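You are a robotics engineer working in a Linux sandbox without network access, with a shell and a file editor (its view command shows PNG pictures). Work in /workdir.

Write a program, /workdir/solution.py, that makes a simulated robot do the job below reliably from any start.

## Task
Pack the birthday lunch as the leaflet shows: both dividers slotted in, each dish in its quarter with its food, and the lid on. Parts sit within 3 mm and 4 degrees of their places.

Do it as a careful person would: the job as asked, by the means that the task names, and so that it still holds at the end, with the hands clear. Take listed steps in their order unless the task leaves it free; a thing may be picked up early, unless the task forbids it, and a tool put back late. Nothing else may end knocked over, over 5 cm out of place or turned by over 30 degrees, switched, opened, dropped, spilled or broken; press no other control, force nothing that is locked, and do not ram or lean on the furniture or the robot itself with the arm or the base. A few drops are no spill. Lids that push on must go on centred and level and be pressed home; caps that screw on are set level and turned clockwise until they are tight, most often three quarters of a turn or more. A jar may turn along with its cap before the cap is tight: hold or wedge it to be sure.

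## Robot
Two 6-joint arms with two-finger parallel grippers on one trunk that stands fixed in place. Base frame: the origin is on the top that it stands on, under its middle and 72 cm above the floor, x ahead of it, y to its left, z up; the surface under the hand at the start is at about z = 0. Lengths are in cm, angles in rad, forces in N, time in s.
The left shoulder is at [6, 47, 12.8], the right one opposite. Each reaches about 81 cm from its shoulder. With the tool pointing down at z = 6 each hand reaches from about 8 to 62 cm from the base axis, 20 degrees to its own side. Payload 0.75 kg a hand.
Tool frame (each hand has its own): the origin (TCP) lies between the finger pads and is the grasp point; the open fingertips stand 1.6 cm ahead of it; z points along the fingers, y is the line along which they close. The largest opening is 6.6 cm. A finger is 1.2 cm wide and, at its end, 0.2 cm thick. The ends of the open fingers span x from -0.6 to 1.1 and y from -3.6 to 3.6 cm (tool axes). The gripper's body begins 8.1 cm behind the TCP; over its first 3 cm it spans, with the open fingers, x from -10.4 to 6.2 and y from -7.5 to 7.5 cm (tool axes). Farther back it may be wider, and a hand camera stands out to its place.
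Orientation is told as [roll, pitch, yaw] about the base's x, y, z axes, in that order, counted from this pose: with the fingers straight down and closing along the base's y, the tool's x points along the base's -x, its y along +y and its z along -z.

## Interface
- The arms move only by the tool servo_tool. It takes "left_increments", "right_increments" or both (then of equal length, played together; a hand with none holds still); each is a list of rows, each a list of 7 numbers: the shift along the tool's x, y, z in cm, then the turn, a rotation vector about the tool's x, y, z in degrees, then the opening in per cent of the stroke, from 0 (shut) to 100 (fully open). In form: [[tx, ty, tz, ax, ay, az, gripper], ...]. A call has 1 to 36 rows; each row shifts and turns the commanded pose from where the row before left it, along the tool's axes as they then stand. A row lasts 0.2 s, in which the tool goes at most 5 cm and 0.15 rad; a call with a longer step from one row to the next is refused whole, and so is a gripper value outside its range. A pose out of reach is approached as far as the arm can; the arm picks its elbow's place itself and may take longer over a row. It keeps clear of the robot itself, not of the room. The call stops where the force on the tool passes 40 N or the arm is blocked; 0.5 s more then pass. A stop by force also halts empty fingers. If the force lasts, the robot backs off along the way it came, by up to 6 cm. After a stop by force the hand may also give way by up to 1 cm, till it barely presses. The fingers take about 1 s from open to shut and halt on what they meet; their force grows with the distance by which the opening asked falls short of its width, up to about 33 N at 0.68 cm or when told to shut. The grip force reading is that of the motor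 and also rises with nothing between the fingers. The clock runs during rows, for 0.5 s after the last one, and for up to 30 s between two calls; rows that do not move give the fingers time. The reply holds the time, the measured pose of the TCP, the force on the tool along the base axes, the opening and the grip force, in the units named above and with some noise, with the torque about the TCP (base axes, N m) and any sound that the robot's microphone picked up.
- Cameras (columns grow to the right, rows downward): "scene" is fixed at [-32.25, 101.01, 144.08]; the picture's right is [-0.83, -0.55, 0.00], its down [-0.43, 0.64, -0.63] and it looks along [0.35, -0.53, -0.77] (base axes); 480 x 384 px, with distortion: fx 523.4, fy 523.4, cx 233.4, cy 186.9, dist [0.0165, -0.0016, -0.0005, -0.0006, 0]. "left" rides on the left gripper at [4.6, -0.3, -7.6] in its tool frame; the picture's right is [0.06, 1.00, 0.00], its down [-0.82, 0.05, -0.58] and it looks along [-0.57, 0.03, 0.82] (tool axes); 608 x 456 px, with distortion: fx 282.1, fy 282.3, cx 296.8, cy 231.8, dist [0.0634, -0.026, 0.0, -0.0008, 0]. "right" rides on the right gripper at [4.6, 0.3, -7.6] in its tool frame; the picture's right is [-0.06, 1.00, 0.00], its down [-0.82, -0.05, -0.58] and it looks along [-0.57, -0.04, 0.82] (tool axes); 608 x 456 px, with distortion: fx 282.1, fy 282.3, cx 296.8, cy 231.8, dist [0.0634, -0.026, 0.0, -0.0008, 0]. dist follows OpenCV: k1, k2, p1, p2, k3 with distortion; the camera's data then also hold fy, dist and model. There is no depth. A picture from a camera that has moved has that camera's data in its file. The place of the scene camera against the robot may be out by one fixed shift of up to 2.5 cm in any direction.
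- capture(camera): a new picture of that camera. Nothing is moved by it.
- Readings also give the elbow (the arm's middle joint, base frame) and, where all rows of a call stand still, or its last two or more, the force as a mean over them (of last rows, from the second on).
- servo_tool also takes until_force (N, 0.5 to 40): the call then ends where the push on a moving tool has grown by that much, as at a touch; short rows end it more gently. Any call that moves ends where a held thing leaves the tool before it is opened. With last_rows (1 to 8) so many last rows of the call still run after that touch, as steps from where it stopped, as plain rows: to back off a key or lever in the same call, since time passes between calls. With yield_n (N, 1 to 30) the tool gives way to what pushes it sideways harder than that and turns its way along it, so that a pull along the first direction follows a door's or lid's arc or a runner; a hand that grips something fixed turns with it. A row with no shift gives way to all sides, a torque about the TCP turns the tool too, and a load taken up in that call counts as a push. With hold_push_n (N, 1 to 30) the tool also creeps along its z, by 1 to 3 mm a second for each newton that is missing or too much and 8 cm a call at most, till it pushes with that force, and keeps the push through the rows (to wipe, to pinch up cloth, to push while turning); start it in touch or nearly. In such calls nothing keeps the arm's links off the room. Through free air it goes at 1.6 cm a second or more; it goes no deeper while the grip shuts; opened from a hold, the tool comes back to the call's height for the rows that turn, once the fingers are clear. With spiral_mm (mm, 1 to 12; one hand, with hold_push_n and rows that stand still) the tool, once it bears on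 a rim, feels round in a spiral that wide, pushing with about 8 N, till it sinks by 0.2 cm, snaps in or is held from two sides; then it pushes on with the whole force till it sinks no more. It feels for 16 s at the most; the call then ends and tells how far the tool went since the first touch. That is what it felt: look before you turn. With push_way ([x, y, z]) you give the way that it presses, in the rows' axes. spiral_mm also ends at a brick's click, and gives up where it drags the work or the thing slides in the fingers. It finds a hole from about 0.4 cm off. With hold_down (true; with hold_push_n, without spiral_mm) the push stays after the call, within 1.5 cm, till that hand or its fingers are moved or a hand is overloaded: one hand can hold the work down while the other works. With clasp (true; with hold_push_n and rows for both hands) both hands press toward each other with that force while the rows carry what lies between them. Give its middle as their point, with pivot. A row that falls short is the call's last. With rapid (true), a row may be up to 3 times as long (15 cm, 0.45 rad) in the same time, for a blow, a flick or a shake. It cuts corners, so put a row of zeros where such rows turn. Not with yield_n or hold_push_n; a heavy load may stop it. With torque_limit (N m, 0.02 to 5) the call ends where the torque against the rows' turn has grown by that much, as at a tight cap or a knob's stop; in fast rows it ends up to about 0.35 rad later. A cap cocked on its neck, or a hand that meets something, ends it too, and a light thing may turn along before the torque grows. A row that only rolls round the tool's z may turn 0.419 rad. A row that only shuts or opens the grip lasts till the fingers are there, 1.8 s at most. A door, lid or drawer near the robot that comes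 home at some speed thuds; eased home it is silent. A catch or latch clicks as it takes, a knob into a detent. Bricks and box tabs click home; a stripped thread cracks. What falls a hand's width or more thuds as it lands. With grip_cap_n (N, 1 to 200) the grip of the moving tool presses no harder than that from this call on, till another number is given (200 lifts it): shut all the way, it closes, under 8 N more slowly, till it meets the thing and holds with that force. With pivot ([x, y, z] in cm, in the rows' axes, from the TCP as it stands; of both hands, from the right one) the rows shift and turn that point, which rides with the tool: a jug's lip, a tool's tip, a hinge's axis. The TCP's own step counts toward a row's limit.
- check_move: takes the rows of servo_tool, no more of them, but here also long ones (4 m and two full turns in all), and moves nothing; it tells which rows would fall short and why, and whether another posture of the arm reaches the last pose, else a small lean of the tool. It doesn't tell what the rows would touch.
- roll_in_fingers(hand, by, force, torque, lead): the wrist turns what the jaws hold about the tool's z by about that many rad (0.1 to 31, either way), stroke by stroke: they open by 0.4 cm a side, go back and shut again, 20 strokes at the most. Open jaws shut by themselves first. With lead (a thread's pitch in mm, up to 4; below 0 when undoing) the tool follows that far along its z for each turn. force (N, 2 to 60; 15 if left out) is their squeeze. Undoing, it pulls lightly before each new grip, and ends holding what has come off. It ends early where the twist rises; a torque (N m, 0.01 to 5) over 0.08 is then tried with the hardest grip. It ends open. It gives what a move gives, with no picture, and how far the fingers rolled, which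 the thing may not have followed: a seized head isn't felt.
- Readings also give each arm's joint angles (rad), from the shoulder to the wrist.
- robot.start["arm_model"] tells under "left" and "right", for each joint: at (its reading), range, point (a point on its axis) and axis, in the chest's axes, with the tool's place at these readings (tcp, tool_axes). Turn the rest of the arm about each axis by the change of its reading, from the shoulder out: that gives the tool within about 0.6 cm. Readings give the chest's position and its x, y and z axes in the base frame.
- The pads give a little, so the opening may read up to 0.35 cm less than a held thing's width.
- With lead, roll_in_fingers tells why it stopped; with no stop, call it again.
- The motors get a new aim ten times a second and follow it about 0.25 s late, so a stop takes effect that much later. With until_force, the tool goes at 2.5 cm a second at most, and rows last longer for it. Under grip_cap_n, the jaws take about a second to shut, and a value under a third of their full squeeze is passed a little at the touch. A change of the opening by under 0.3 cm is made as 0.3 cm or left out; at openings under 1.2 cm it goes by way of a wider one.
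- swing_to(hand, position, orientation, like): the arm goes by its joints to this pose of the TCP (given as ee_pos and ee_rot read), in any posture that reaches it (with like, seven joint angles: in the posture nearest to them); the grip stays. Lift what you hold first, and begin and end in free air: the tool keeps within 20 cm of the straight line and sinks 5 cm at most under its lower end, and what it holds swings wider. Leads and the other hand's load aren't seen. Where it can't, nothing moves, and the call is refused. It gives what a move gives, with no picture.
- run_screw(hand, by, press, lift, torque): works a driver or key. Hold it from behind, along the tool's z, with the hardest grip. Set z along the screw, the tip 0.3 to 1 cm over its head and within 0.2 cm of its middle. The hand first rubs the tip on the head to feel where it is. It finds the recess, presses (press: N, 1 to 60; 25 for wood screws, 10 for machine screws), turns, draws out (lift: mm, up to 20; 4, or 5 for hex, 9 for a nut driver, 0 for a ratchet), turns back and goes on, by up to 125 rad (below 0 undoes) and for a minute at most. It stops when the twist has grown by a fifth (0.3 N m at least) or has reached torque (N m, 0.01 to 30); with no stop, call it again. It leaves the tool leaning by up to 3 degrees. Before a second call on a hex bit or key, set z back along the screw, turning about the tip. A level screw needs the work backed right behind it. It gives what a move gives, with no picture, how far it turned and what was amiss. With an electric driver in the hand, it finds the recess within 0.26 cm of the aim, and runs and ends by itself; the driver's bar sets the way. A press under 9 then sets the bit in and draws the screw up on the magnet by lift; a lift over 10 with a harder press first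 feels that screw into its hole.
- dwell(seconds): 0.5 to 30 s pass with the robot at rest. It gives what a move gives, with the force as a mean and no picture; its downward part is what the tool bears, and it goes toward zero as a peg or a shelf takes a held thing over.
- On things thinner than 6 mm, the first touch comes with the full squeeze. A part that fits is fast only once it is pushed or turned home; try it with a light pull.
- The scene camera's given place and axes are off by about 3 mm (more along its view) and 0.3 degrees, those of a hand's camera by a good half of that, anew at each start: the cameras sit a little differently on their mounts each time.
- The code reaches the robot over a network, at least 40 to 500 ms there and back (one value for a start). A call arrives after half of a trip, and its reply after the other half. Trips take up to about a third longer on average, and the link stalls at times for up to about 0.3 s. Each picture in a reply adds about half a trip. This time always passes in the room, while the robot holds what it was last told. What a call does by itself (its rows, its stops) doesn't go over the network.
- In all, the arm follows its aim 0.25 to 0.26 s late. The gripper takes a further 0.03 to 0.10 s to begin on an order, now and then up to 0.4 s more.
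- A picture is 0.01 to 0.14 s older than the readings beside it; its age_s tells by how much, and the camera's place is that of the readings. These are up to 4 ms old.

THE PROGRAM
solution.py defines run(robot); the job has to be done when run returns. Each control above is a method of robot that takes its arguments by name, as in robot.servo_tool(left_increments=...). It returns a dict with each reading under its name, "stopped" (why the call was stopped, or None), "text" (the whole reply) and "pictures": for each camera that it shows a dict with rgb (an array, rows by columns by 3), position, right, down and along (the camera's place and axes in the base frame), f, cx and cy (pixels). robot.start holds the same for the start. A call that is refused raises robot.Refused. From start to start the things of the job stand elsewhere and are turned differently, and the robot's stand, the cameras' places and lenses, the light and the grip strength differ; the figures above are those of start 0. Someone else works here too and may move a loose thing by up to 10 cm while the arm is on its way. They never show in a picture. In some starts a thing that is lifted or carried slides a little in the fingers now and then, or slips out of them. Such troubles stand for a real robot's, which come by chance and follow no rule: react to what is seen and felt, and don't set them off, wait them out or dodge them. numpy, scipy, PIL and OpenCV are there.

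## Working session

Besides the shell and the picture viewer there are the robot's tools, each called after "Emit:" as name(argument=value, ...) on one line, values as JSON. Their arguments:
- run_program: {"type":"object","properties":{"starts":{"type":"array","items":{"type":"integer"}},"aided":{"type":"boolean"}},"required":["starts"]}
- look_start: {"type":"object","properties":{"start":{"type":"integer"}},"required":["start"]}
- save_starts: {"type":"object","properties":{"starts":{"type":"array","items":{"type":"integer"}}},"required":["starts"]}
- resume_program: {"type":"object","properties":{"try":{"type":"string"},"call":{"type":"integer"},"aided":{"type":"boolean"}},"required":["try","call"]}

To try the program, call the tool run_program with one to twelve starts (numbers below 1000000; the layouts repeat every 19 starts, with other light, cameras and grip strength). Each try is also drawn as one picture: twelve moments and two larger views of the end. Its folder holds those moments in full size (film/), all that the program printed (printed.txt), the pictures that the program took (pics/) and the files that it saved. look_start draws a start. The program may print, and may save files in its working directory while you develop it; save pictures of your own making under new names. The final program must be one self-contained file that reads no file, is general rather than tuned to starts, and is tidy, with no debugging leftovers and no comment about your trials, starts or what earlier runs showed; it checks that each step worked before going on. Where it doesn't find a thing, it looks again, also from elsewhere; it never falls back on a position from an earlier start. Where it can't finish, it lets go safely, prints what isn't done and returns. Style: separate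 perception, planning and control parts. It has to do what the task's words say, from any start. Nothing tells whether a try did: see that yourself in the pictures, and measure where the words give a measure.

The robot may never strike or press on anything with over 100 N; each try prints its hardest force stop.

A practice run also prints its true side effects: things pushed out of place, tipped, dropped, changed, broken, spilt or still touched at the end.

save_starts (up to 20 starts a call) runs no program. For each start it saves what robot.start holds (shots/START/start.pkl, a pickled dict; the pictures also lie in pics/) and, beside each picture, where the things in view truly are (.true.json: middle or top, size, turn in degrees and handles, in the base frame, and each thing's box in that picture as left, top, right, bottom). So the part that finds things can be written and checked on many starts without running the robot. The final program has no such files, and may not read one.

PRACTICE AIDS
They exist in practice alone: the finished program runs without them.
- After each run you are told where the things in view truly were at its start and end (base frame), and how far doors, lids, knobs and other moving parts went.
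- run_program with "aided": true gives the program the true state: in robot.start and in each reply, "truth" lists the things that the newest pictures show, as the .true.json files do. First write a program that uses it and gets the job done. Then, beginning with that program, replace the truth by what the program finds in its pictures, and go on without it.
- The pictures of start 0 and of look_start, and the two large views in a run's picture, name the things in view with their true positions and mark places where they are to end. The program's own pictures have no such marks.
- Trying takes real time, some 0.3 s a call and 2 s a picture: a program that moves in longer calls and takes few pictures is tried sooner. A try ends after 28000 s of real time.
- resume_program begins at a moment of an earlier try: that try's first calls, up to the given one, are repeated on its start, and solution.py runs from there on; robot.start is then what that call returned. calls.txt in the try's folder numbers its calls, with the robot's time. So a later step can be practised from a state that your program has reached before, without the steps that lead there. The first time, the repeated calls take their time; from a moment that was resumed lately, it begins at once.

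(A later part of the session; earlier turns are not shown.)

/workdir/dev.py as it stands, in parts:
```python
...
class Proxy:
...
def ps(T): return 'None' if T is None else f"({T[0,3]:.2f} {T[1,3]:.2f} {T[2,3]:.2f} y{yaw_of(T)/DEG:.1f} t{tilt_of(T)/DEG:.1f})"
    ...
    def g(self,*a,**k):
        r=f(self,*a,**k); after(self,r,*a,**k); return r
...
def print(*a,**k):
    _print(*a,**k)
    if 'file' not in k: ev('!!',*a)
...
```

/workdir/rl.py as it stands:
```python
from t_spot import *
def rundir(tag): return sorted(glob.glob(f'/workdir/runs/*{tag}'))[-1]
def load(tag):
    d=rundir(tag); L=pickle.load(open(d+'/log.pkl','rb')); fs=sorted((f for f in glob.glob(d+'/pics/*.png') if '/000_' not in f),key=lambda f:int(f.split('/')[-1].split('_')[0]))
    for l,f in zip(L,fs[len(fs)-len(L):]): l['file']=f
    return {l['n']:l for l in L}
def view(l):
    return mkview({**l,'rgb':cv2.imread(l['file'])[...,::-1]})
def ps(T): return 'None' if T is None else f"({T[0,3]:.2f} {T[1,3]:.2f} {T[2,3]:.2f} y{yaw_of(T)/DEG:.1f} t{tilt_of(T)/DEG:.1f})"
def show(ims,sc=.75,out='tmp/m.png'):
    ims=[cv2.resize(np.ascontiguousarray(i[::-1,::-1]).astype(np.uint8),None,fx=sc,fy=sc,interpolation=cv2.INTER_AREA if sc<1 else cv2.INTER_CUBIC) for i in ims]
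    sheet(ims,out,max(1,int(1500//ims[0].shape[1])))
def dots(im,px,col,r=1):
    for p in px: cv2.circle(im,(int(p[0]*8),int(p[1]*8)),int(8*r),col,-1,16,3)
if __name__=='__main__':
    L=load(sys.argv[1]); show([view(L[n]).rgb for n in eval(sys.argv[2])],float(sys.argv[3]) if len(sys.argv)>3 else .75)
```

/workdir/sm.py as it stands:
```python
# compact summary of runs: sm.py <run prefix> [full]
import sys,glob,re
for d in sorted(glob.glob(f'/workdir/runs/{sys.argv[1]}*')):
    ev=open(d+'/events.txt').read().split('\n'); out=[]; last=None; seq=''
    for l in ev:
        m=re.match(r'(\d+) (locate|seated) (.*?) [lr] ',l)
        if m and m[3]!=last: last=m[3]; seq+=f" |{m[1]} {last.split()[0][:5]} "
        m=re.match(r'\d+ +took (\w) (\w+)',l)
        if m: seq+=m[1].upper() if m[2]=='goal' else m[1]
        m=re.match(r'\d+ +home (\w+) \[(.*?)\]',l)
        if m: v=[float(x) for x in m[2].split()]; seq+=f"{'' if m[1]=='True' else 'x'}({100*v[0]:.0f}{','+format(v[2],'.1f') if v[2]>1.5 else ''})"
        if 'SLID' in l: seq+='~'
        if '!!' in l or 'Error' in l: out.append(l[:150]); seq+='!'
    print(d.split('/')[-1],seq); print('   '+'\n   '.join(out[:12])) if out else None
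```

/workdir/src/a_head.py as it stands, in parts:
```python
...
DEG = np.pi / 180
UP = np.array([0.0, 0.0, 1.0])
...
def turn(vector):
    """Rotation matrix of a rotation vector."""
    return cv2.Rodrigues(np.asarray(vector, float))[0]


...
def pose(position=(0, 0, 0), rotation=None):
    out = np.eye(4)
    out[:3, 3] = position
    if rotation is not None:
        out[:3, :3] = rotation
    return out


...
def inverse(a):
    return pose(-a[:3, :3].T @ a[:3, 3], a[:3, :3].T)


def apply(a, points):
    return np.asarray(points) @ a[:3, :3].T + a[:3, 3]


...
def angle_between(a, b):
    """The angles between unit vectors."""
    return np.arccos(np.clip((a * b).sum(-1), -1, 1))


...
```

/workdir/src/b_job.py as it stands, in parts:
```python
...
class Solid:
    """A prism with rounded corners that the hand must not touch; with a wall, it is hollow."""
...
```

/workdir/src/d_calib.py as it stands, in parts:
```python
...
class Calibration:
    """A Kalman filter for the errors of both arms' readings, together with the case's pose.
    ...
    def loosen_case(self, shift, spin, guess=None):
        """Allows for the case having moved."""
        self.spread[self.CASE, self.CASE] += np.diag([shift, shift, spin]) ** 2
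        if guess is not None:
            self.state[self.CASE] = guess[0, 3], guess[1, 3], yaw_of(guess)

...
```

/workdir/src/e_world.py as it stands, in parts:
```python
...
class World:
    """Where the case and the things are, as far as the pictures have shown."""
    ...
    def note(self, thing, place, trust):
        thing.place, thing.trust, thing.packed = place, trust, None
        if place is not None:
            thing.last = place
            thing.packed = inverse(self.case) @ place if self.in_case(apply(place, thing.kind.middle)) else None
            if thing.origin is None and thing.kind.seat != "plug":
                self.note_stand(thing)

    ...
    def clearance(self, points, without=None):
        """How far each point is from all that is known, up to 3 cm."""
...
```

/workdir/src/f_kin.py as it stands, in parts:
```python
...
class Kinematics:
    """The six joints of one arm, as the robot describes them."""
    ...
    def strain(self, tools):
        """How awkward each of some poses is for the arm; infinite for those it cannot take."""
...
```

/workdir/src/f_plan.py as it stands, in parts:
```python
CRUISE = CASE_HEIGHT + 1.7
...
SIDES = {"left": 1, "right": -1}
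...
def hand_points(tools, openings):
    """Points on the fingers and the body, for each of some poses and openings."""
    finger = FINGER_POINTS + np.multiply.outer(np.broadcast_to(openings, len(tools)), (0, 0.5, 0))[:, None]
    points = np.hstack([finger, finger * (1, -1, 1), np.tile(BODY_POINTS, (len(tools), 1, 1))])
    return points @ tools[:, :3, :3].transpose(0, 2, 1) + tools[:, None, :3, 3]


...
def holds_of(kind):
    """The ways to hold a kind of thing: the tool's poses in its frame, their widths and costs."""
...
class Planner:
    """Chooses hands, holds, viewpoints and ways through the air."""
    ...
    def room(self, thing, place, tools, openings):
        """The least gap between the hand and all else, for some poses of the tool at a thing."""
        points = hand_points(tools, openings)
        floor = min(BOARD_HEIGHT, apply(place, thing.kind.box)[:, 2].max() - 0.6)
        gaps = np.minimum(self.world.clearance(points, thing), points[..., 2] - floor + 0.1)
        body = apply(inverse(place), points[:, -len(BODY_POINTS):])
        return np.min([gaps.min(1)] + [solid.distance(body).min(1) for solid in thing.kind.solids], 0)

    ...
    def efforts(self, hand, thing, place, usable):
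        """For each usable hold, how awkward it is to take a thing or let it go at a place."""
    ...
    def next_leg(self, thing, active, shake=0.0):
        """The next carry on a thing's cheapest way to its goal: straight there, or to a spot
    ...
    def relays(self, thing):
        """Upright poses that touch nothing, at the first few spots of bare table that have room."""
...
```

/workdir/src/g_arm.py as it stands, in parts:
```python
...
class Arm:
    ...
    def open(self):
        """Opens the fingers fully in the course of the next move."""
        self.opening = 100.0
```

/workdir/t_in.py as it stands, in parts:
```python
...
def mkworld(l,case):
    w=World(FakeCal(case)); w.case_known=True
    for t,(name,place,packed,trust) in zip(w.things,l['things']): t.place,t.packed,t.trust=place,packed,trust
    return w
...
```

```bash
cd /workdir && ./py sm.py 034 | grep -v "^   " ; grep -n "white dish" runs/034_start116/events.txt | cut -c1-150 | head -50
```

```text
034_start114  |39 long R(1) |76 short R(11) |113 pink L(17) |143 white L(12) |170 green L~~(13) |205 blue L~(3) |238 omele lR(11)L~x(20)Rx(19)R(10) |385 salmo L~x(35)L(8) |448 rice Lx(21)L(13) |518 pumpk Lx(21)R(17) |590 pink (18) |594 white (5) |598 green (9) |602 blue (5) |606 omele (13)(6) |614 salmo (9) |618 rice (13) |622 pumpk (17) |627 lid R(7)
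034_start115  |39 long R(9) |74 short R(9) |108 pink R(1) |143 white lR(3) |195 green l~R~(7) |252 blue l~R(9) |307 omele R(9)lR(18) |389 salmo lRx(41)R(9,1.7) |467 rice Lx(27)R(5) |532 pumpk lR(13,1.8) |580 pink (1) |584 white (5) |588 green (6) |592 blue (9) |596 omele (8)(17) |604 salmo (10) |608 rice (7) |612 pumpk (12) |616 lid R(6)
034_start116  |39 long R(1) |78 short R(3) |142 pink L(6) |175 white lR!!x(1192)!x(1188)!x(1194)!x(1189)!x(1189)!x(1187)!x(1194)!x(1195)!x(1195)R(3) |389 green L(16,2.0) |430 blue L(7) |469 omele lR(11)L(12) |571 salmo Lx(19)L~x(43)Lx(25)L(18) |686 rice Lx(21)L(18) |738 pumpk Lx(23)Rx(25)R(9) |840 pink (10) |844 white (7) |849 green (12,1.8) |853 blue (11) |857 omele (10)(15) |865 salmo (21) |869 rice (21) |873 pumpk (13) |878 lid Rx(46)R(1)
034_start117  |37 long R(7) |78 short R(12) |117 pink L(9) |144 white L(12) |173 green L~(11,1.6) |208 blue !!L(5) |261 omele L~(15)L~(12) |336 salmo L(7) |366 rice L(12) |398 pumpk L!!!!!Lx(24)R(7) |519 pink (9) |523 white (1) |527 green (13) |531 blue (2) |535 omele (18)(15) |543 salmo (11) |547 rice (14) |551 pumpk (6) |556 lid R!!R(1)
034_start118  |39 long R(2) |74 short !R(5) |135 pink L(6) |167 white lR(5) |223 green Lx(25)R(5) |312 blue L(5) |350 omele lR~x(22)R~(12)L~~~x(22,2.1)R(13) |500 salmo L(4) |530 rice L(14) |557 pumpk lR(10) |618 pink (7) |622 white (5) |626 green (6) |630 blue (5) |634 omele (13)(14) |642 salmo (4,1.6) |646 rice (14) |650 pumpk (11) |655 lid R(8)
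034_start121  |39 long R(13) |73 short R(2) |132 pink L(4) |165 white lR(7) |221 green lR(8) |274 blue L(13) |320 omele R~x(28)R~(16)L~x(24,3.1)R~(14) |450 salmo L(9) |478 rice L(11) |511 pumpk lR(12) |560 pink (2) |564 white (8) |568 green (8) |572 blue (13) |576 omele (14)(13) |584 salmo (7) |588 rice (8) |592 pumpk (11) |597 lid R(12)
034_start122  |38 long L(2) |81 short L(1) |117 pink L(3) |148 white !!L(5) |192 green L~x(25)L(2) |254 blue L~(2) |287 omele L(10)L~(10) |360 salmo L(5) |389 rice L(2) |425 pumpk L(6) |454 pink (5) |458 white (6) |462 green (1) |466 blue (1) |470 omele (8)(8) |478 salmo (6) |482 rice (6) |486 pumpk (6) |492 lid R(19)
034_start123  |39 long R(6) |76 short R(5) |112 pink L(8) |138 white lR(1) |189 green Lx(20,1.8)R(6) |255 blue L(7) |283 omele lR(18)L(5) |367 salmo L(9) |395 rice L(5) |419 pumpk !Lx(24)R(3) |503 pink (8) |507 white (16) |511 green (8) |515 blue (11) |519 omele (18)(8) |527 salmo (10) |531 rice (9) |535 pumpk (12) |539 lid R(21)
034_start124  |39 long R(8) |74 short R(7) |133 pink L(8) |159 white lR(7) |223 green l~R(4) |282 blue L(7) |316 omele lR~(17)lR(11) |440 salmo L(16) |473 rice L(7) |503 pumpk lR(7) |557 pink (7) |561 white (7) |565 green (5) |569 blue (5) |573 omele (17)(11) |581 salmo (9) |585 rice (8) |589 pumpk (7) |593 lid R(12)
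034_start126  |39 long R(2) |71 short R(1) |113 pink L~(8) |140 white Lx(19)R(5) |202 green Lx(18,2.6)R(5) |281 blue L(8) |322 omele L(12)L(10) |386 salmo L(9) |415 rice L(11) |444 pumpk Lx(19)R(13) |505 pink (9) |509 white (16) |513 green (4) |517 blue (7) |521 omele (14)(10) |529 salmo (9) |533 rice (10) |537 pumpk (23) |542 lid R(13)
034_start129  |39 long R(12) |71 short R(5) |105 pink L(8) |135 white !lR(4) |191 green L(4,2.1) |233 blue L(6) |274 omele l~R(8)L~(8) |362 salmo L(14) |407 rice Lx(14,2.4)L(14) |465 pumpk Lx(20)R(16) |544 pink (8) |548 white (12) |552 green (7,1.9) |556 blue (5) |560 omele (8)(11) |568 salmo (12) |572 rice (14) |576 pumpk (16) |581 lid R(4)
034_start131  |37 long R(6) |77 short R(5) |112 pink L(15) |142 white lR(4) |197 green lR~(11) |260 blue L(11,1.7) |299 omele Rx(25)R(13)L(15) |390 salmo L~(15) |417 rice L(10) |447 pumpk l~R(11) |504 pink (11) |508 white (3) |512 green (12) |516 blue (12,1.9) |520 omele (15)(11) |528 salmo (11) |532 rice (10) |536 pumpk (12) |540 lid R(1)
43:175 locate white dish l 0.91/0.85 (34.81 28.05 0.80 y8.3 t0.0) true(35.4 28.1 0.8 y-102.0 t0)
49:197 locate white dish r 0.89/0.88 (11.45 0.04 0.01 y1.1 t0.0) true(11.9 0.3 0.0 y-113.0 t0)
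54:209 !! white dish: the right arm stopped: stopped in row 11 (right hand): the held thing left the tool; the commanded pose is now the measured one
55:210 !! The white dish slipped out of the fingers.
56:213 locate white dish r 0.87/1.00 (20.34 -6.85 3.17 y-85.0 t75.2) true(20.7 -8.0 -0.3 y-179.0 t77)
57:217 locate white dish r 0.74/0.90 (20.30 -6.86 3.38 y-3.3 t75.8) true(20.7 -8.0 -0.3 y-179.0 t77)
61:230 !! white dish: the right arm stopped: stopped in row 8 (right hand): the force on the tool passed its limit at 43 N (the readings are from afte
62:236 locate white dish r 0.72/0.91 (20.35 -6.90 3.40 y-3.3 t75.7) true(20.6 -8.0 -0.3 y-179.0 t76)
66:243 !! white dish: the right arm stopped: stopped in row 9 (right hand): the force on the tool passed its limit at 41 N (the readings are from afte
67:249 locate white dish r 0.72/0.93 (20.30 -6.60 3.30 y-4.6 t76.5) true(20.7 -7.6 -0.3 y-179.0 t76)
71:256 !! white dish: the right arm stopped: stopped in row 9 (right hand): the force on the tool passed its limit at 46 N (the readings are from afte
72:263 locate white dish r 0.66/0.90 (20.33 -5.88 3.39 y-5.2 t77.1) true(20.7 -7.1 -0.3 y-179.0 t76)
76:275 !! white dish: the right arm stopped: stopped in row 2 (right hand): the force on the tool passed its limit at 45 N (the readings are from afte
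77:281 locate white dish r 0.67/0.92 (20.35 -5.87 3.43 y-5.2 t76.7) true(20.7 -7.0 -0.3 y-179.0 t76)
81:289 !! white dish: the right arm stopped: stopped in row 9 (right hand): the force on the tool passed its limit at 45 N (the readings are from afte
82:295 locate white dish r 0.76/0.91 (20.40 -5.12 3.26 y-7.5 t75.0) true(20.8 -6.3 -0.3 y-179.0 t76)
86:305 !! white dish: the right arm stopped: stopped in row 2 (right hand): the force on the tool passed its limit at 42 N (the readings are from afte
87:312 locate white dish r 0.55/0.99 (20.23 -5.23 2.71 y-0.5 t70.9) true(20.6 -6.2 -0.9 y-169.0 t71)
91:322 !! white dish: the right arm stopped: stopped in row 2 (right hand): the force on the tool passed its limit at 43 N (the readings are from afte
92:328 locate white dish r 0.60/0.99 (20.40 -4.82 2.90 y-3.2 t69.6) true(20.8 -5.9 -0.9 y-169.0 t71)
96:340 !! white dish: the right arm stopped: stopped in row 4 (right hand): the force on the tool passed its limit at 44 N (the readings are from afte
97:347 locate white dish r 0.63/0.92 (20.36 -4.80 3.09 y0.4 t70.8) true(20.8 -5.9 -0.9 y-169.0 t71)
107:382 locate white dish r 0.93/0.84 (30.97 -10.11 0.61 y-1.7 t0.0) true(31.4 -10.0 0.6 y151.0 t0)
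259:844 locate white dish r 0.92/0.89 (30.97 -9.96 0.61 y-1.0 t0.1) true(31.3 -9.9 0.6 y151.0 t0)
```

```bash
cd /workdir && grep -n "pumpkin" runs/034_start117/events.txt | cut -c1-150 | head -30; ./py acc2.py 034 2>&1 | tail -16
```

```text
120:398 locate pumpkin l 0.83/1.00 (38.71 45.08 1.41 y168.2 t90.0) true(38.3 46.8 0.0 y-11.0 t90)
125:416 !! pumpkin: the left arm stopped: stopped in row 22 (left hand): the held thing left the tool; the commanded pose is now the measured one
126:417 !! The pumpkin slipped out of the fingers.
127:420 locate pumpkin l 0.82/1.00 (36.65 24.31 2.09 y-138.8 t89.3) true(34.9 24.9 0.8 y30.0 t90)
128:424 locate pumpkin l 0.85/1.00 (36.66 24.21 2.21 y-133.1 t89.7) true(34.9 24.9 0.8 y30.0 t90)
129:424 !! pumpkin: no hand can take the pumpkin as it lies
130:429 locate pumpkin l 0.75/1.00 (36.66 24.23 2.24 y-112.9 t89.7) true(34.9 24.9 0.8 y30.0 t90)
131:429 !! pumpkin: no hand can take the pumpkin as it lies
132:433 locate pumpkin l 0.80/1.00 (36.63 24.25 2.31 y147.1 t87.4) true(34.9 24.9 0.8 y30.0 t90)
133:433 !! pumpkin: no hand can take the pumpkin as it lies
134:437 locate pumpkin l 0.78/1.00 (36.67 24.24 2.31 y73.6 t89.4) true(34.9 24.9 0.8 y30.0 t90)
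143:483 locate pumpkin l 0.70/0.97 (31.60 -7.26 1.00 y-4.2 t0.0) true(31.6 -7.2 1.0 y-94.0 t0)
145:490 locate pumpkin r 0.76/0.93 (31.61 -7.28 1.00 y-4.6 t0.0) true(31.6 -7.2 1.0 y-94.0 t0)
154:515 locate pumpkin r 0.74/0.93 (31.38 -7.23 1.00 y-4.8 t0.0) true(31.4 -7.1 1.0 y-4.0 t0)
172:551 locate pumpkin r 0.72/0.92 (31.39 -7.25 1.00 y-4.7 t0.0) true(31.4 -7.1 1.0 y-4.0 t0)
pink dish   n12 reg [-0.   -0.03] sd [0.06 0.06] steady sd [0.03 0.03] final sd [0.06 0.05] rest [ 0.01 -0.02] sd [0.03 0.05] | tool axes: reg [ 0.05 -0.01] [0.04 0.06] rest [ 0.   -0.01] [0.03 0.05]
white dish  n13 reg [-0.06  0.02] sd [0.12 0.05] steady sd [0.04 0.03] final sd [0.08 0.05] rest [ 0.04 -0.02] sd [0.09 0.06] | tool axes: reg [0.07 0.01] [0.1  0.06] rest [-0.04 -0.  ] [0.09 0.05]
green dish  n16 reg [-0.14  0.04] sd [0.05 0.07] steady sd [0.04 0.05] final sd [0.09 0.13] rest [ 0.11 -0.04] sd [0.11 0.1 ] | tool axes: reg [0.03 0.02] [0.08 0.14] rest [-0.01 -0.05] [0.1  0.14]
blue dish   n12 reg [ 0.17 -0.  ] sd [0.06 0.06] steady sd [0.03 0.04] final sd [0.07 0.04] rest [-0.18  0.02] sd [0.06 0.05] | tool axes: reg [ 0.01 -0.07] [0.05 0.16] rest [0.01 0.09] [0.05 0.17]
omelette    n31 reg [0.02 0.  ] sd [0.11 0.07] steady sd [0.03 0.03] final sd [0.11 0.1 ] rest [-0.   -0.01] sd [0.06 0.08] | tool axes: reg [ 0.07 -0.01] [0.08 0.06] rest [-0.    0.02] [0.07 0.07]
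salmon      n17 reg [-0.01  0.01] sd [0.05 0.06] steady sd [0.03 0.03] final sd [0.08 0.18] rest [0.01 0.03] sd [0.05 0.14] | tool axes: reg [0.03 0.01] [0.05 0.05] rest [0.09 0.01] [0.12 0.05]
rice        n16 reg [-0.01 -0.01] sd [0.06 0.1 ] steady sd [0.03 0.03] final sd [0.08 0.12] rest [-0.   -0.01] sd [0.05 0.09] | tool axes: reg [ 0.06 -0.02] [0.08 0.05] rest [-0.   -0.03] [0.05 0.08]
pumpkin     n19 reg [-0.02  0.07] sd [0.09 0.08] steady sd [0.05 0.1 ] final sd [0.15 0.16] rest [-0.01 -0.01] sd [0.1  0.15] | tool axes: reg [ 0.06 -0.02] [0.09 0.06] rest [-0.07 -0.03] [0.1  0.11]
```

```bash
cd /workdir && sed -n '56,66p;97,107p' runs/034_start116/events.txt | cut -c1-170; ./py -c "
from rl import *
L=load('034_start116'); ns=[n for n in sorted(L) if 210<n<232]; print(ns); show([view(L[n]).rgb for n in ns[:6]],.8)"; grep -E "^(22[5-9]|23[0-2]) " runs/034_start116/texts.txt | cut -c1-200
```

```text
213 locate white dish r 0.87/1.00 (20.34 -6.85 3.17 y-85.0 t75.2) true(20.7 -8.0 -0.3 y-179.0 t77)
217 locate white dish r 0.74/0.90 (20.30 -6.86 3.38 y-3.3 t75.8) true(20.7 -8.0 -0.3 y-179.0 t77)
217   home False [11.92  2.78  0.   75.78] (0.59 -5.99 3.38 y89.0 t75.8)
220   confirm 0.61/1.00 [-0.04 -0.02 -0.02 -1.62]
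229   confirm 0.59/1.00 [-0.03  0.01 -0.02  0.  ]
230 !! white dish: the right arm stopped: stopped in row 8 (right hand): the force on the tool passed its limit at 43 N (the readings are from after the stop); the comman
236 locate white dish r 0.72/0.91 (20.35 -6.90 3.40 y-3.3 t75.7) true(20.6 -8.0 -0.3 y-179.0 t76)
236   home False [11.88  2.8   0.   75.68] (0.61 -5.96 3.40 y88.9 t75.7)
238   confirm 0.49/0.76 [-0.15  0.21 -0.04  4.73]
242   confirm 0.45/0.72 [0.01 0.1  0.02 0.26]
243 !! white dish: the right arm stopped: stopped in row 9 (right hand): the force on the tool passed its limit at 41 N (the readings are from after the stop); the comman
347 locate white dish r 0.63/0.92 (20.36 -4.80 3.09 y0.4 t70.8) true(20.8 -5.9 -0.9 y-169.0 t71)
347   home False [11.95  2.49  0.   70.83] (0.85 -6.15 3.09 y92.6 t70.8)
349   confirm 0.48/0.84 [ 0.01  0.18 -0.03 -1.19]
354   confirm 0.45/0.75 [-0.01  0.05  0.    0.14]
361   took r goal cost 13.6 pitch 25 w 5.71
362   inhand firm [-0.05  0.03  0.1  -0.01 -0.04  0.03] true(20.2 -6.0 5.7 y-169.0 t71) (19.70 -4.70 9.64 y0.5 t69.8)
365   inhand firm [ 0.07 -0.06 -0.04  0.02 -0.   -0.01] true(27.5 -8.3 9.0 y153.0 t3) (27.05 -8.47 9.30 y-61.9 t1.4)
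370   inhand firm [ 0.01 -0.   -0.01  0.   -0.    0.04] true(31.1 -10.5 1.6 y152.0 t3) (30.73 -10.66 1.94 y-62.3 t1.3)
376   steady True 5 [-0.07  0.01 -0.07  0.32  0.42 -0.33]
378   leads r [ 1 -2  5 -3 -3  3] [ 6  9  5  2 -2 -4]
382 locate white dish r 0.93/0.84 (30.97 -10.11 0.61 y-1.7 t0.0) true(31.4 -10.0 0.6 y151.0 t0)
[213, 215, 217, 220, 229]
225 servo_tool right t=362.1 pos=[25.84, -11.21, 9.28] F=[-3.0, -5.4, 15.1] w=6.01 ff=0.0 | right joints allow a turn about the tool's z of: [1.222, -4.712]
226 servo_tool right t=363.1 pos=[25.84, -11.22, 9.25] F=[-1.6, -2.6, 19.2] w=5.97 ff=0.1 | right joints allow a turn about the tool's z of: [1.222, -4.712]
227 servo_tool right t=364.1 pos=[25.83, -11.22, 9.24] F=[-2.3, -6.0, 21.5] w=5.97 ff=0.1 | right joints allow a turn about the tool's z of: [1.222, -4.712]
228 servo_tool right t=365.1 pos=[25.84, -11.22, 9.23] F=[-1.2, -2.9, 23.7] w=5.94 ff=0.0 | right joints allow a turn about the tool's z of: [1.222, -4.712]
229 capture right t=None pos=None F=None w=None ff=None | taken
230 servo_tool right t=367.5 pos=[25.78, -10.57, 8.66] F=[-1.1, -0.7, 6.1] w=6.11 ff=0.1 | right joints allow a turn about the tool's z of: [1.396, -4.712] stops so far: 1, the hardest at 43 N stopped
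231 servo_tool right t=368.6 pos=[25.96, -10.47, 12.7] F=[-0.3, 0.2, -2.3] w=6.11 ff=0.0 | right joints allow a turn about the tool's z of: [1.222, -4.712] stops so far: 1, the hardest at 43 N
232 swing_to right t=369.4 pos=[25.99, -10.45, 12.76] F=[0.9, 0.7, -0.3] w=6.11 ff=0.0 | stops so far: 1, the hardest at 43 N
```

View /workdir/tmp/m.png

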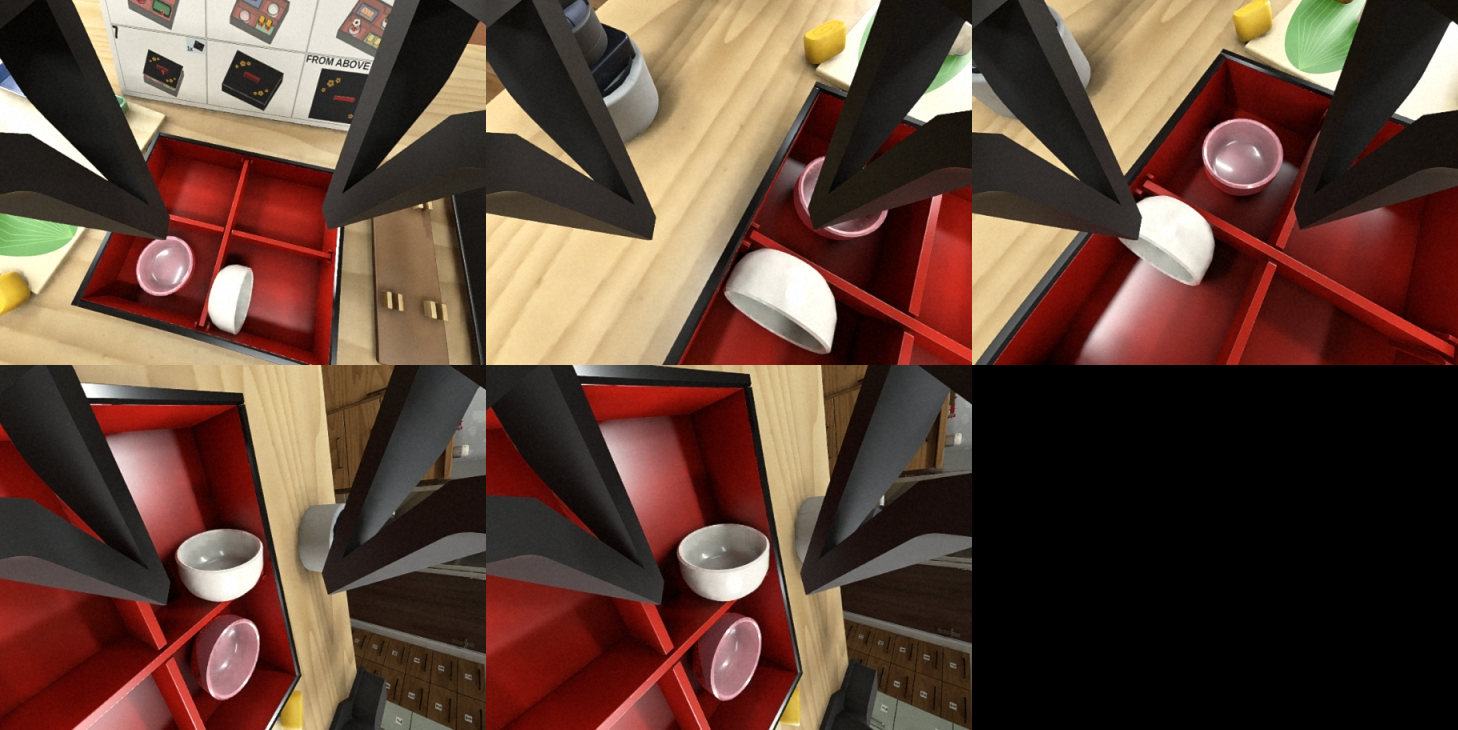

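```bash
cd /workdir && cat > tmp/t.py <<'EOF'
from t_in import *
L=load('034_start116')
for n in (229,242,255,354):
    if n not in L: continue
    l=L[n]; T=l['tool']; w=mkworld(l,l['case']); P=hand_points(T[None],l['width'])[0]; g=w.clearance(P,w.things[3])
    print(n,'tcp',T[:3,3].round(1),'x',T[:3,0].round(2),'y',T[:3,1].round(2),'z',T[:3,2].round(2),'q',l['q'].round(2))
    k=np.argsort(g)[:2]; print('  gap',g[k].round(2),apply(inverse(T),P[k]).round(1),P[k].round(1))
    for c in ((-10.4,7.5,-8.1),(-10.4,-7.5,-8.1),(6.2,7.5,-8.1),(6.2,-7.5,-8.1)): print('   corner',c,apply(T,np.array(c)).round(1),w.clearance(apply(T,np.array([c]))).round(1))
EOF
./py tmp/t.py; grep -E "^(22[0-4]|23[7-9]|24[0-3]) " runs/034_start116/texts.txt | cut -c1-110; ls runs/034_start116/film
```

```text
229 tcp [ 24.  -11.3   8.4] x [0.72 0.5  0.48] y [ 0.65 -0.23 -0.73] z [-0.25  0.84 -0.48] q [0.66 0.17 2.28 1.58 0.94 1.8 ]
  gap [-0.    0.58] [[-2.6  5.8 -5.2]
 [-2.9  5.8 -6. ]] [[ 27.2 -18.3   5.5]
 [ 27.2 -19.1   5.7]]
   corner (-10.4, 7.5, -8.1) [ 23.4 -25.    1.9] [3.]
   corner (-10.4, -7.5, -8.1) [ 13.7 -21.6  12.8] [3.]
   corner (6.2, 7.5, -8.1) [ 35.4 -16.7   9.9] [3.]
   corner (6.2, -7.5, -8.1) [ 25.7 -13.3  20.8] [3.]
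242 tcp [23.4 -9.8  8.9] x [-0.48 -0.62 -0.62] y [-0.84  0.1   0.54] z [-0.28  0.77 -0.57] q [ 0.73  0.15  2.2   1.42  0.88 -1.42]
  gap [1.04 1.06] [[ 0.8 -3.6  1.6]
 [ 0.9 -3.7  1.3]] [[25.6 -9.4  5.6]
 [25.7 -9.7  5.6]]
   corner (-10.4, 7.5, -8.1) [24.3 -8.8 24.1] [3.]
   corner (-10.4, -7.5, -8.1) [ 36.8 -10.3  15.9] [3.]
   corner (6.2, 7.5, -8.1) [ 16.4 -19.2  13.8] [3.]
   corner (6.2, -7.5, -8.1) [ 29.  -20.7   5.6] [2.1]
255 tcp [ 23.5 -10.4   8.3] x [0.55 0.69 0.47] y [ 0.76 -0.18 -0.63] z [-0.35  0.7  -0.62] q [0.72 0.19 2.13 1.26 0.95 1.98]
  gap [0.79 0.81] [[-0.4  3.5  1. ]
 [-0.3  3.4  1.3]] [[ 25.6 -10.6   5.3]
 [ 25.4 -10.3   5.2]]
   corner (-10.4, 7.5, -8.1) [ 26.3 -24.6   3.8] [3.]
   corner (-10.4, -7.5, -8.1) [ 14.9 -21.9  13.2] [3.]
   corner (6.2, 7.5, -8.1) [ 35.4 -13.2  11.5] [3.]
   corner (6.2, -7.5, -8.1) [ 24.1 -10.5  21. ] [3.]
354 tcp [23.1 -7.9  9. ] x [-0.48 -0.65 -0.59] y [-0.85  0.17  0.5 ] z [-0.23  0.74 -0.64] q [ 0.81  0.14  2.15  1.33  0.77 -1.25]
  gap [1.52 1.52] [[ 0.9 -3.5  1.3]
 [ 0.9 -3.4  1.6]] [[25.4 -8.1  5.9]
 [25.2 -7.9  5.8]]
   corner (-10.4, 7.5, -8.1) [23.6 -5.8 24. ] [3.]
   corner (-10.4, -7.5, -8.1) [36.3 -8.4 16.5] [3.]
   corner (6.2, 7.5, -8.1) [ 15.6 -16.6  14.3] [3.]
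   corner (6.2, -7.5, -8.1) [ 28.3 -19.2   6.8] [3.]
220 capture right t=None pos=None F=None w=None ff=None | taken
221 servo_tool right t=358.1 pos=[25.55, -11.29, 10.73] F=[-0.4, -1.3, -1.6] w=6.2 ff=0.1 | right joints allow
222 servo_tool right t=359.0 pos=[25.53, -11.39, 10.98] F=[2.8, 1.1, -1.6] w=6.2 ff=0.0 | right joints allow a
223 servo_tool right t=360.0 pos=[25.85, -11.21, 9.27] F=[-2.9, -3.8, 14.2] w=6.04 ff=0.0 | right joints allow
224 servo_tool right t=361.0 pos=[25.8, -11.26, 9.33] F=[0.4, -3.5, 14.4] w=6.04 ff=0.2 | right joints allow a
237 servo_tool right t=383.6 pos=[24.86, -10.39, 9.33] F=[1.0, -0.2, 1.4] w=6.6 ff=0.0 | right joints allow a 
238 capture right t=None pos=None F=None w=None ff=None | taken
239 servo_tool right t=385.1 pos=[24.88, -10.44, 9.24] F=[0.0, -0.7, 0.1] w=6.6 ff=0.1 | right joints allow a 
240 servo_tool right t=385.9 pos=[24.87, -9.7, 9.56] F=[-1.6, -0.5, 0.4] w=6.6 ff=0.1 | right joints allow a t
241 servo_tool right t=386.7 pos=[24.94, -9.66, 9.7] F=[-2.4, -0.7, 1.2] w=6.6 ff=0.0 | right joints allow a t
242 capture right t=None pos=None F=None w=None ff=None | taken
243 servo_tool right t=390.0 pos=[24.28, -9.01, 8.19] F=[-1.3, -2.4, 5.5] w=6.53 ff=0.0 | right joints allow a
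00_0s.png
01_38s.png
02_93s.png
03_141s.png
04_225s.png
05_315s.png
06_496s.png
07_691s.png
08_851s.png
09_994s.png
10_1224s.png
11_1391s.png
```

View /workdir/runs/034_start116/film.png

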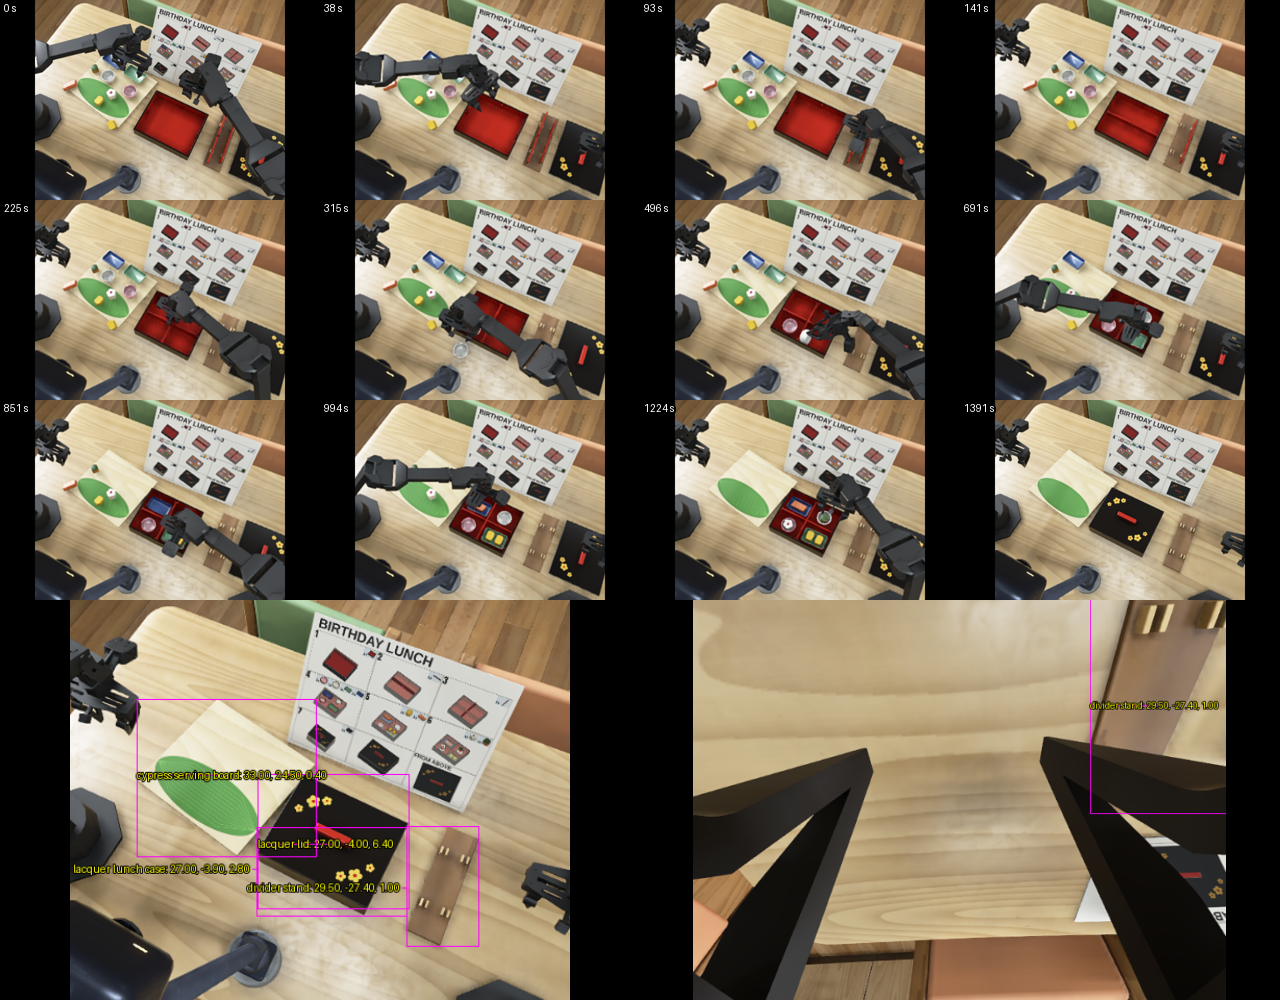

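```bash
cd /workdir && cat t_plan.py | head -40; sed -n '120,143p' runs/034_start117/events.txt | cut -c1-150 | grep -v inhand
```

```text
from t_spot import *
import json
def world_of(n):
    st=pickle.load(open(f'shots/{n}/start.pkl','rb'))
    kin={h:Kinematics(st['arm_model'][h],np.array(st['chest position'])) for h in SIDES}; w=World(Calibration(kin))
    tr={}
    for f in sorted(glob.glob(f'shots/{n}/pics/*.true.json')):
        for t in json.load(open(f))['things']: tr[(t['name'],*t['centre'])]=t
    tr=list(tr.values()); C=tpose([t for t in tr if 'case' in t['name']][0]); w.calibration.loosen_case(0,0,C); w.case_known=True
    w.fixtures.append((Solid((10, 24), 32), pose((C[0,3]+18,C[1,3]+1,0),turn((0,28*DEG,0)))@pose((10,0,0))))
    for th in w.things:
        c=[t for t in tr if t['name']==NAMES[th.name]]
        if not c: print(n,'missing',th.name); continue
        t=c[0]; tr.remove(t); w.note(th,pose(t['centre'],turn(t['yaw']*DEG*UP)@turn((t['tilt']*DEG,0,0)))@pose(-th.kind.middle),.9)
    return w
if __name__=='__main__':
  for n in map(int,sys.argv[1:]):
    w=world_of(n); pl=Planner(w); out=[]; t0=time.time()
    for th in w.things:
        if th.place is None: continue
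        s=th.name[:2]+':'
        for i in range(3):
            try: leg=pl.next_leg(th,'left')
            except Trouble as e: s+='FAIL'; break
            end=w.case@leg.end if leg.to_goal else leg.end
            s+=f"{leg.hand[0]}{np.degrees(np.arccos(min(1,-leg.hold[2,2]))):.0f}({leg.cost:.0f})"; w.note(th,end,.9)
            if leg.to_goal: break
        w.note(th,w.case@th.goal,.9); out.append(s)
    print(n,f'y={w.case[1,3]:.0f}',*out,f'{time.time()-t0:.0f}s')
398 locate pumpkin l 0.83/1.00 (38.71 45.08 1.41 y168.2 t90.0) true(38.3 46.8 0.0 y-11.0 t90)
400   confirm 0.80/0.81 [-0.08 -0.34  0.01 -0.58]
408   confirm 0.60/1.00 [-0.   -0.06  0.05  0.04]
414   took l goal cost 14.8 pitch 45 w 2.96
416 !! pumpkin: the left arm stopped: stopped in row 22 (left hand): the held thing left the tool; the commanded pose is now the measured one
417 !! The pumpkin slipped out of the fingers.
420 locate pumpkin l 0.82/1.00 (36.65 24.31 2.09 y-138.8 t89.3) true(34.9 24.9 0.8 y30.0 t90)
424 locate pumpkin l 0.85/1.00 (36.66 24.21 2.21 y-133.1 t89.7) true(34.9 24.9 0.8 y30.0 t90)
424 !! pumpkin: no hand can take the pumpkin as it lies
429 locate pumpkin l 0.75/1.00 (36.66 24.23 2.24 y-112.9 t89.7) true(34.9 24.9 0.8 y30.0 t90)
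429 !! pumpkin: no hand can take the pumpkin as it lies
433 locate pumpkin l 0.80/1.00 (36.63 24.25 2.31 y147.1 t87.4) true(34.9 24.9 0.8 y30.0 t90)
433 !! pumpkin: no hand can take the pumpkin as it lies
437 locate pumpkin l 0.78/1.00 (36.67 24.24 2.31 y73.6 t89.4) true(34.9 24.9 0.8 y30.0 t90)
439   confirm 0.60/0.80 [0.35 0.02 0.   1.51]
447   confirm 0.43/1.00 [-0.01  0.01  0.01  0.08]
450   took l goal cost 15.9 pitch 45 w 3.03
472   steady False 15 [ 0.05 -0.27  0.77 -0.86 -0.07  0.19]
477   leads l [-10   0  -6 -11  -1  -3] [-2 20 19  0  2  7]
483 locate pumpkin l 0.70/0.97 (31.60 -7.26 1.00 y-4.2 t0.0) true(31.6 -7.2 1.0 y-94.0 t0)
```

```bash
cd /workdir && cat > t_re.py <<'EOF'
# replan offline from a logged moment
from t_in import *
def replay(tag,n,idx,est=None):
    L=load(tag); l=L[n]; st=pickle.load(open('shots/0/start.pkl','rb'))
    kin={h:Kinematics(st['arm_model'][h],np.array(st['chest position'])) for h in SIDES}; w=World(Calibration(kin))
    w.calibration.loosen_case(0,0,l['case']); w.case_known=True; C=l['case']
    w.fixtures.append((Solid((10, 24), 32), pose((C[0,3]+18,C[1,3]+1,0),turn((0,28*DEG,0)))@pose((10,0,0))))
    first=L[sorted(L)[16]]
    for t,(name,place,packed,trust) in zip(w.things,first['things']): w.note(t,place,trust)
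    for t,(name,place,packed,trust) in zip(w.things,l['things']): t.place,t.packed,t.trust=place,packed,trust
    return w,Planner(w),w.things[idx]
def lean(T): return round(float(angle_between(T[:3,2],-UP)/DEG))
def desc(w,t,leg):
    T=w.place(t)@leg.hold
    return f"{leg.hand} {'goal' if leg.to_goal else 'pass' if leg.then else 'relay'} cost {leg.cost:.1f} lean {lean(T)} own {lean(leg.hold)} roll {np.degrees(np.arcsin(T[2,1])):.0f} z {T[:3,2].round(2)}"
EOF
cat > tmp/t.py <<'EOF'
from t_re import *
for n in (427,431,439):
    w,pl,t=replay('034_start117',n,10); print(n,ps(t.place),t.place[:3,2].round(2))
    holds,widths,costs=holds_of(t.kind); ev=np.ones(len(holds),bool)
    for h in SIDES:
        e=pl.efforts(h,t,t.place,ev); k=np.argsort(e)[:6]; print(h,np.isfinite(e).sum(),[(round(float(e[i]),1),lean(t.place@holds[i]),lean(holds[i])) for i in k])
    try: print(desc(w,t,pl.next_leg(t,'left')))
    except Trouble as e: print(e)
    print('relays',len(list(pl.relays(t))))
EOF
./py tmp/t.py
```

```text
427 (36.66 24.21 2.21 y-133.1 t89.7) [-0.92  0.39  0.01]
left 0 [(inf, 90, 0), (inf, 90, 6), (inf, 90, 6), (inf, 90, 12), (inf, 90, 12), (inf, 89, 18)]
right 0 [(inf, 90, 0), (inf, 90, 6), (inf, 90, 6), (inf, 90, 12), (inf, 90, 12), (inf, 89, 18)]
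no hand can take the pumpkin as it lies
relays 24
431 (36.66 24.23 2.24 y-112.9 t89.7) [-0.92  0.39  0.01]
left 0 [(inf, 90, 0), (inf, 84, 6), (inf, 96, 6), (inf, 78, 12), (inf, 102, 12), (inf, 72, 18)]
right 0 [(inf, 90, 0), (inf, 84, 6), (inf, 96, 6), (inf, 78, 12), (inf, 102, 12), (inf, 72, 18)]
no hand can take the pumpkin as it lies
relays 24
439 (36.67 24.24 2.31 y73.6 t89.4) [-0.92  0.39  0.01]
left 6 [(3.9, 35, 55), (4.0, 35, 55), (4.0, 35, 55), (4.0, 35, 55), (6.9, 45, 45), (6.9, 45, 45)]
right 0 [(inf, 89, 0), (inf, 90, 6), (inf, 89, 6), (inf, 90, 12), (inf, 88, 12), (inf, 91, 18)]
left goal cost 14.4 lean 35 own 55 roll -5 z [ 0.55 -0.16 -0.82]
relays 24
```

```bash
cd /workdir && cat > tmp/t.py <<'EOF'
from t_re import *
for n in (427,431,439):
    w,pl,t=replay('034_start117',n,10); print(n,t.place[2,:3].round(2))
    holds,widths,costs=holds_of(t.kind); tools=t.place@holds; ok=np.flatnonzero([lean(T)<50 and lean(h)<90 for T,h in zip(tools,holds)])[:4]
    hi=tools.copy(); hi[:,2,3]+=CRUISE-t.place[2,3]
    for i in ok: print('  ',lean(tools[i]),lean(holds[i]),tools[i][:3,0].round(2),[pl.kinematics[h].strain(x[i:i+1]).round(1) for h in SIDES for x in (tools,hi)],pl.room(t,t.place,tools[i:i+1],widths[i]+.4).round(2))
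EOF
./py tmp/t.py
```

```text
427 [-1.    0.01  0.01]
   45 45 [-0.66  0.27 -0.7 ] [array([inf]), array([inf]), array([inf]), array([inf])] [0.8]
   35 55 [-0.76  0.32 -0.57] [array([inf]), array([1.5]), array([inf]), array([inf])] [0.82]
   45 45 [ 0.66 -0.27  0.7 ] [array([inf]), array([inf]), array([inf]), array([inf])] [0.5]
   35 55 [ 0.76 -0.32  0.57] [array([inf]), array([1.6]), array([inf]), array([inf])] [0.82]
431 [-0.01  1.    0.01]
   45 45 [-0.65  0.28 -0.7 ] [array([inf]), array([2.5]), array([inf]), array([inf])] [0.85]
   35 55 [-0.76  0.32 -0.57] [array([inf]), array([1.2]), array([inf]), array([inf])] [0.87]
   45 45 [ 0.65 -0.28  0.7 ] [array([inf]), array([2.5]), array([inf]), array([inf])] [0.56]
   35 55 [ 0.76 -0.32  0.57] [array([inf]), array([1.3]), array([inf]), array([inf])] [0.86]
439 [-1.   -0.09  0.01]
   45 45 [-0.63  0.34 -0.7 ] [array([3.5]), array([1.3]), array([inf]), array([inf])] [0.76]
   35 55 [-0.74  0.37 -0.56] [array([1.9]), array([0.5]), array([inf]), array([inf])] [0.78]
   45 45 [ 0.63 -0.34  0.7 ] [array([inf]), array([1.3]), array([inf]), array([inf])] [0.46]
   35 55 [ 0.74 -0.37  0.56] [array([1.9]), array([0.5]), array([inf]), array([inf])] [0.79]
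```

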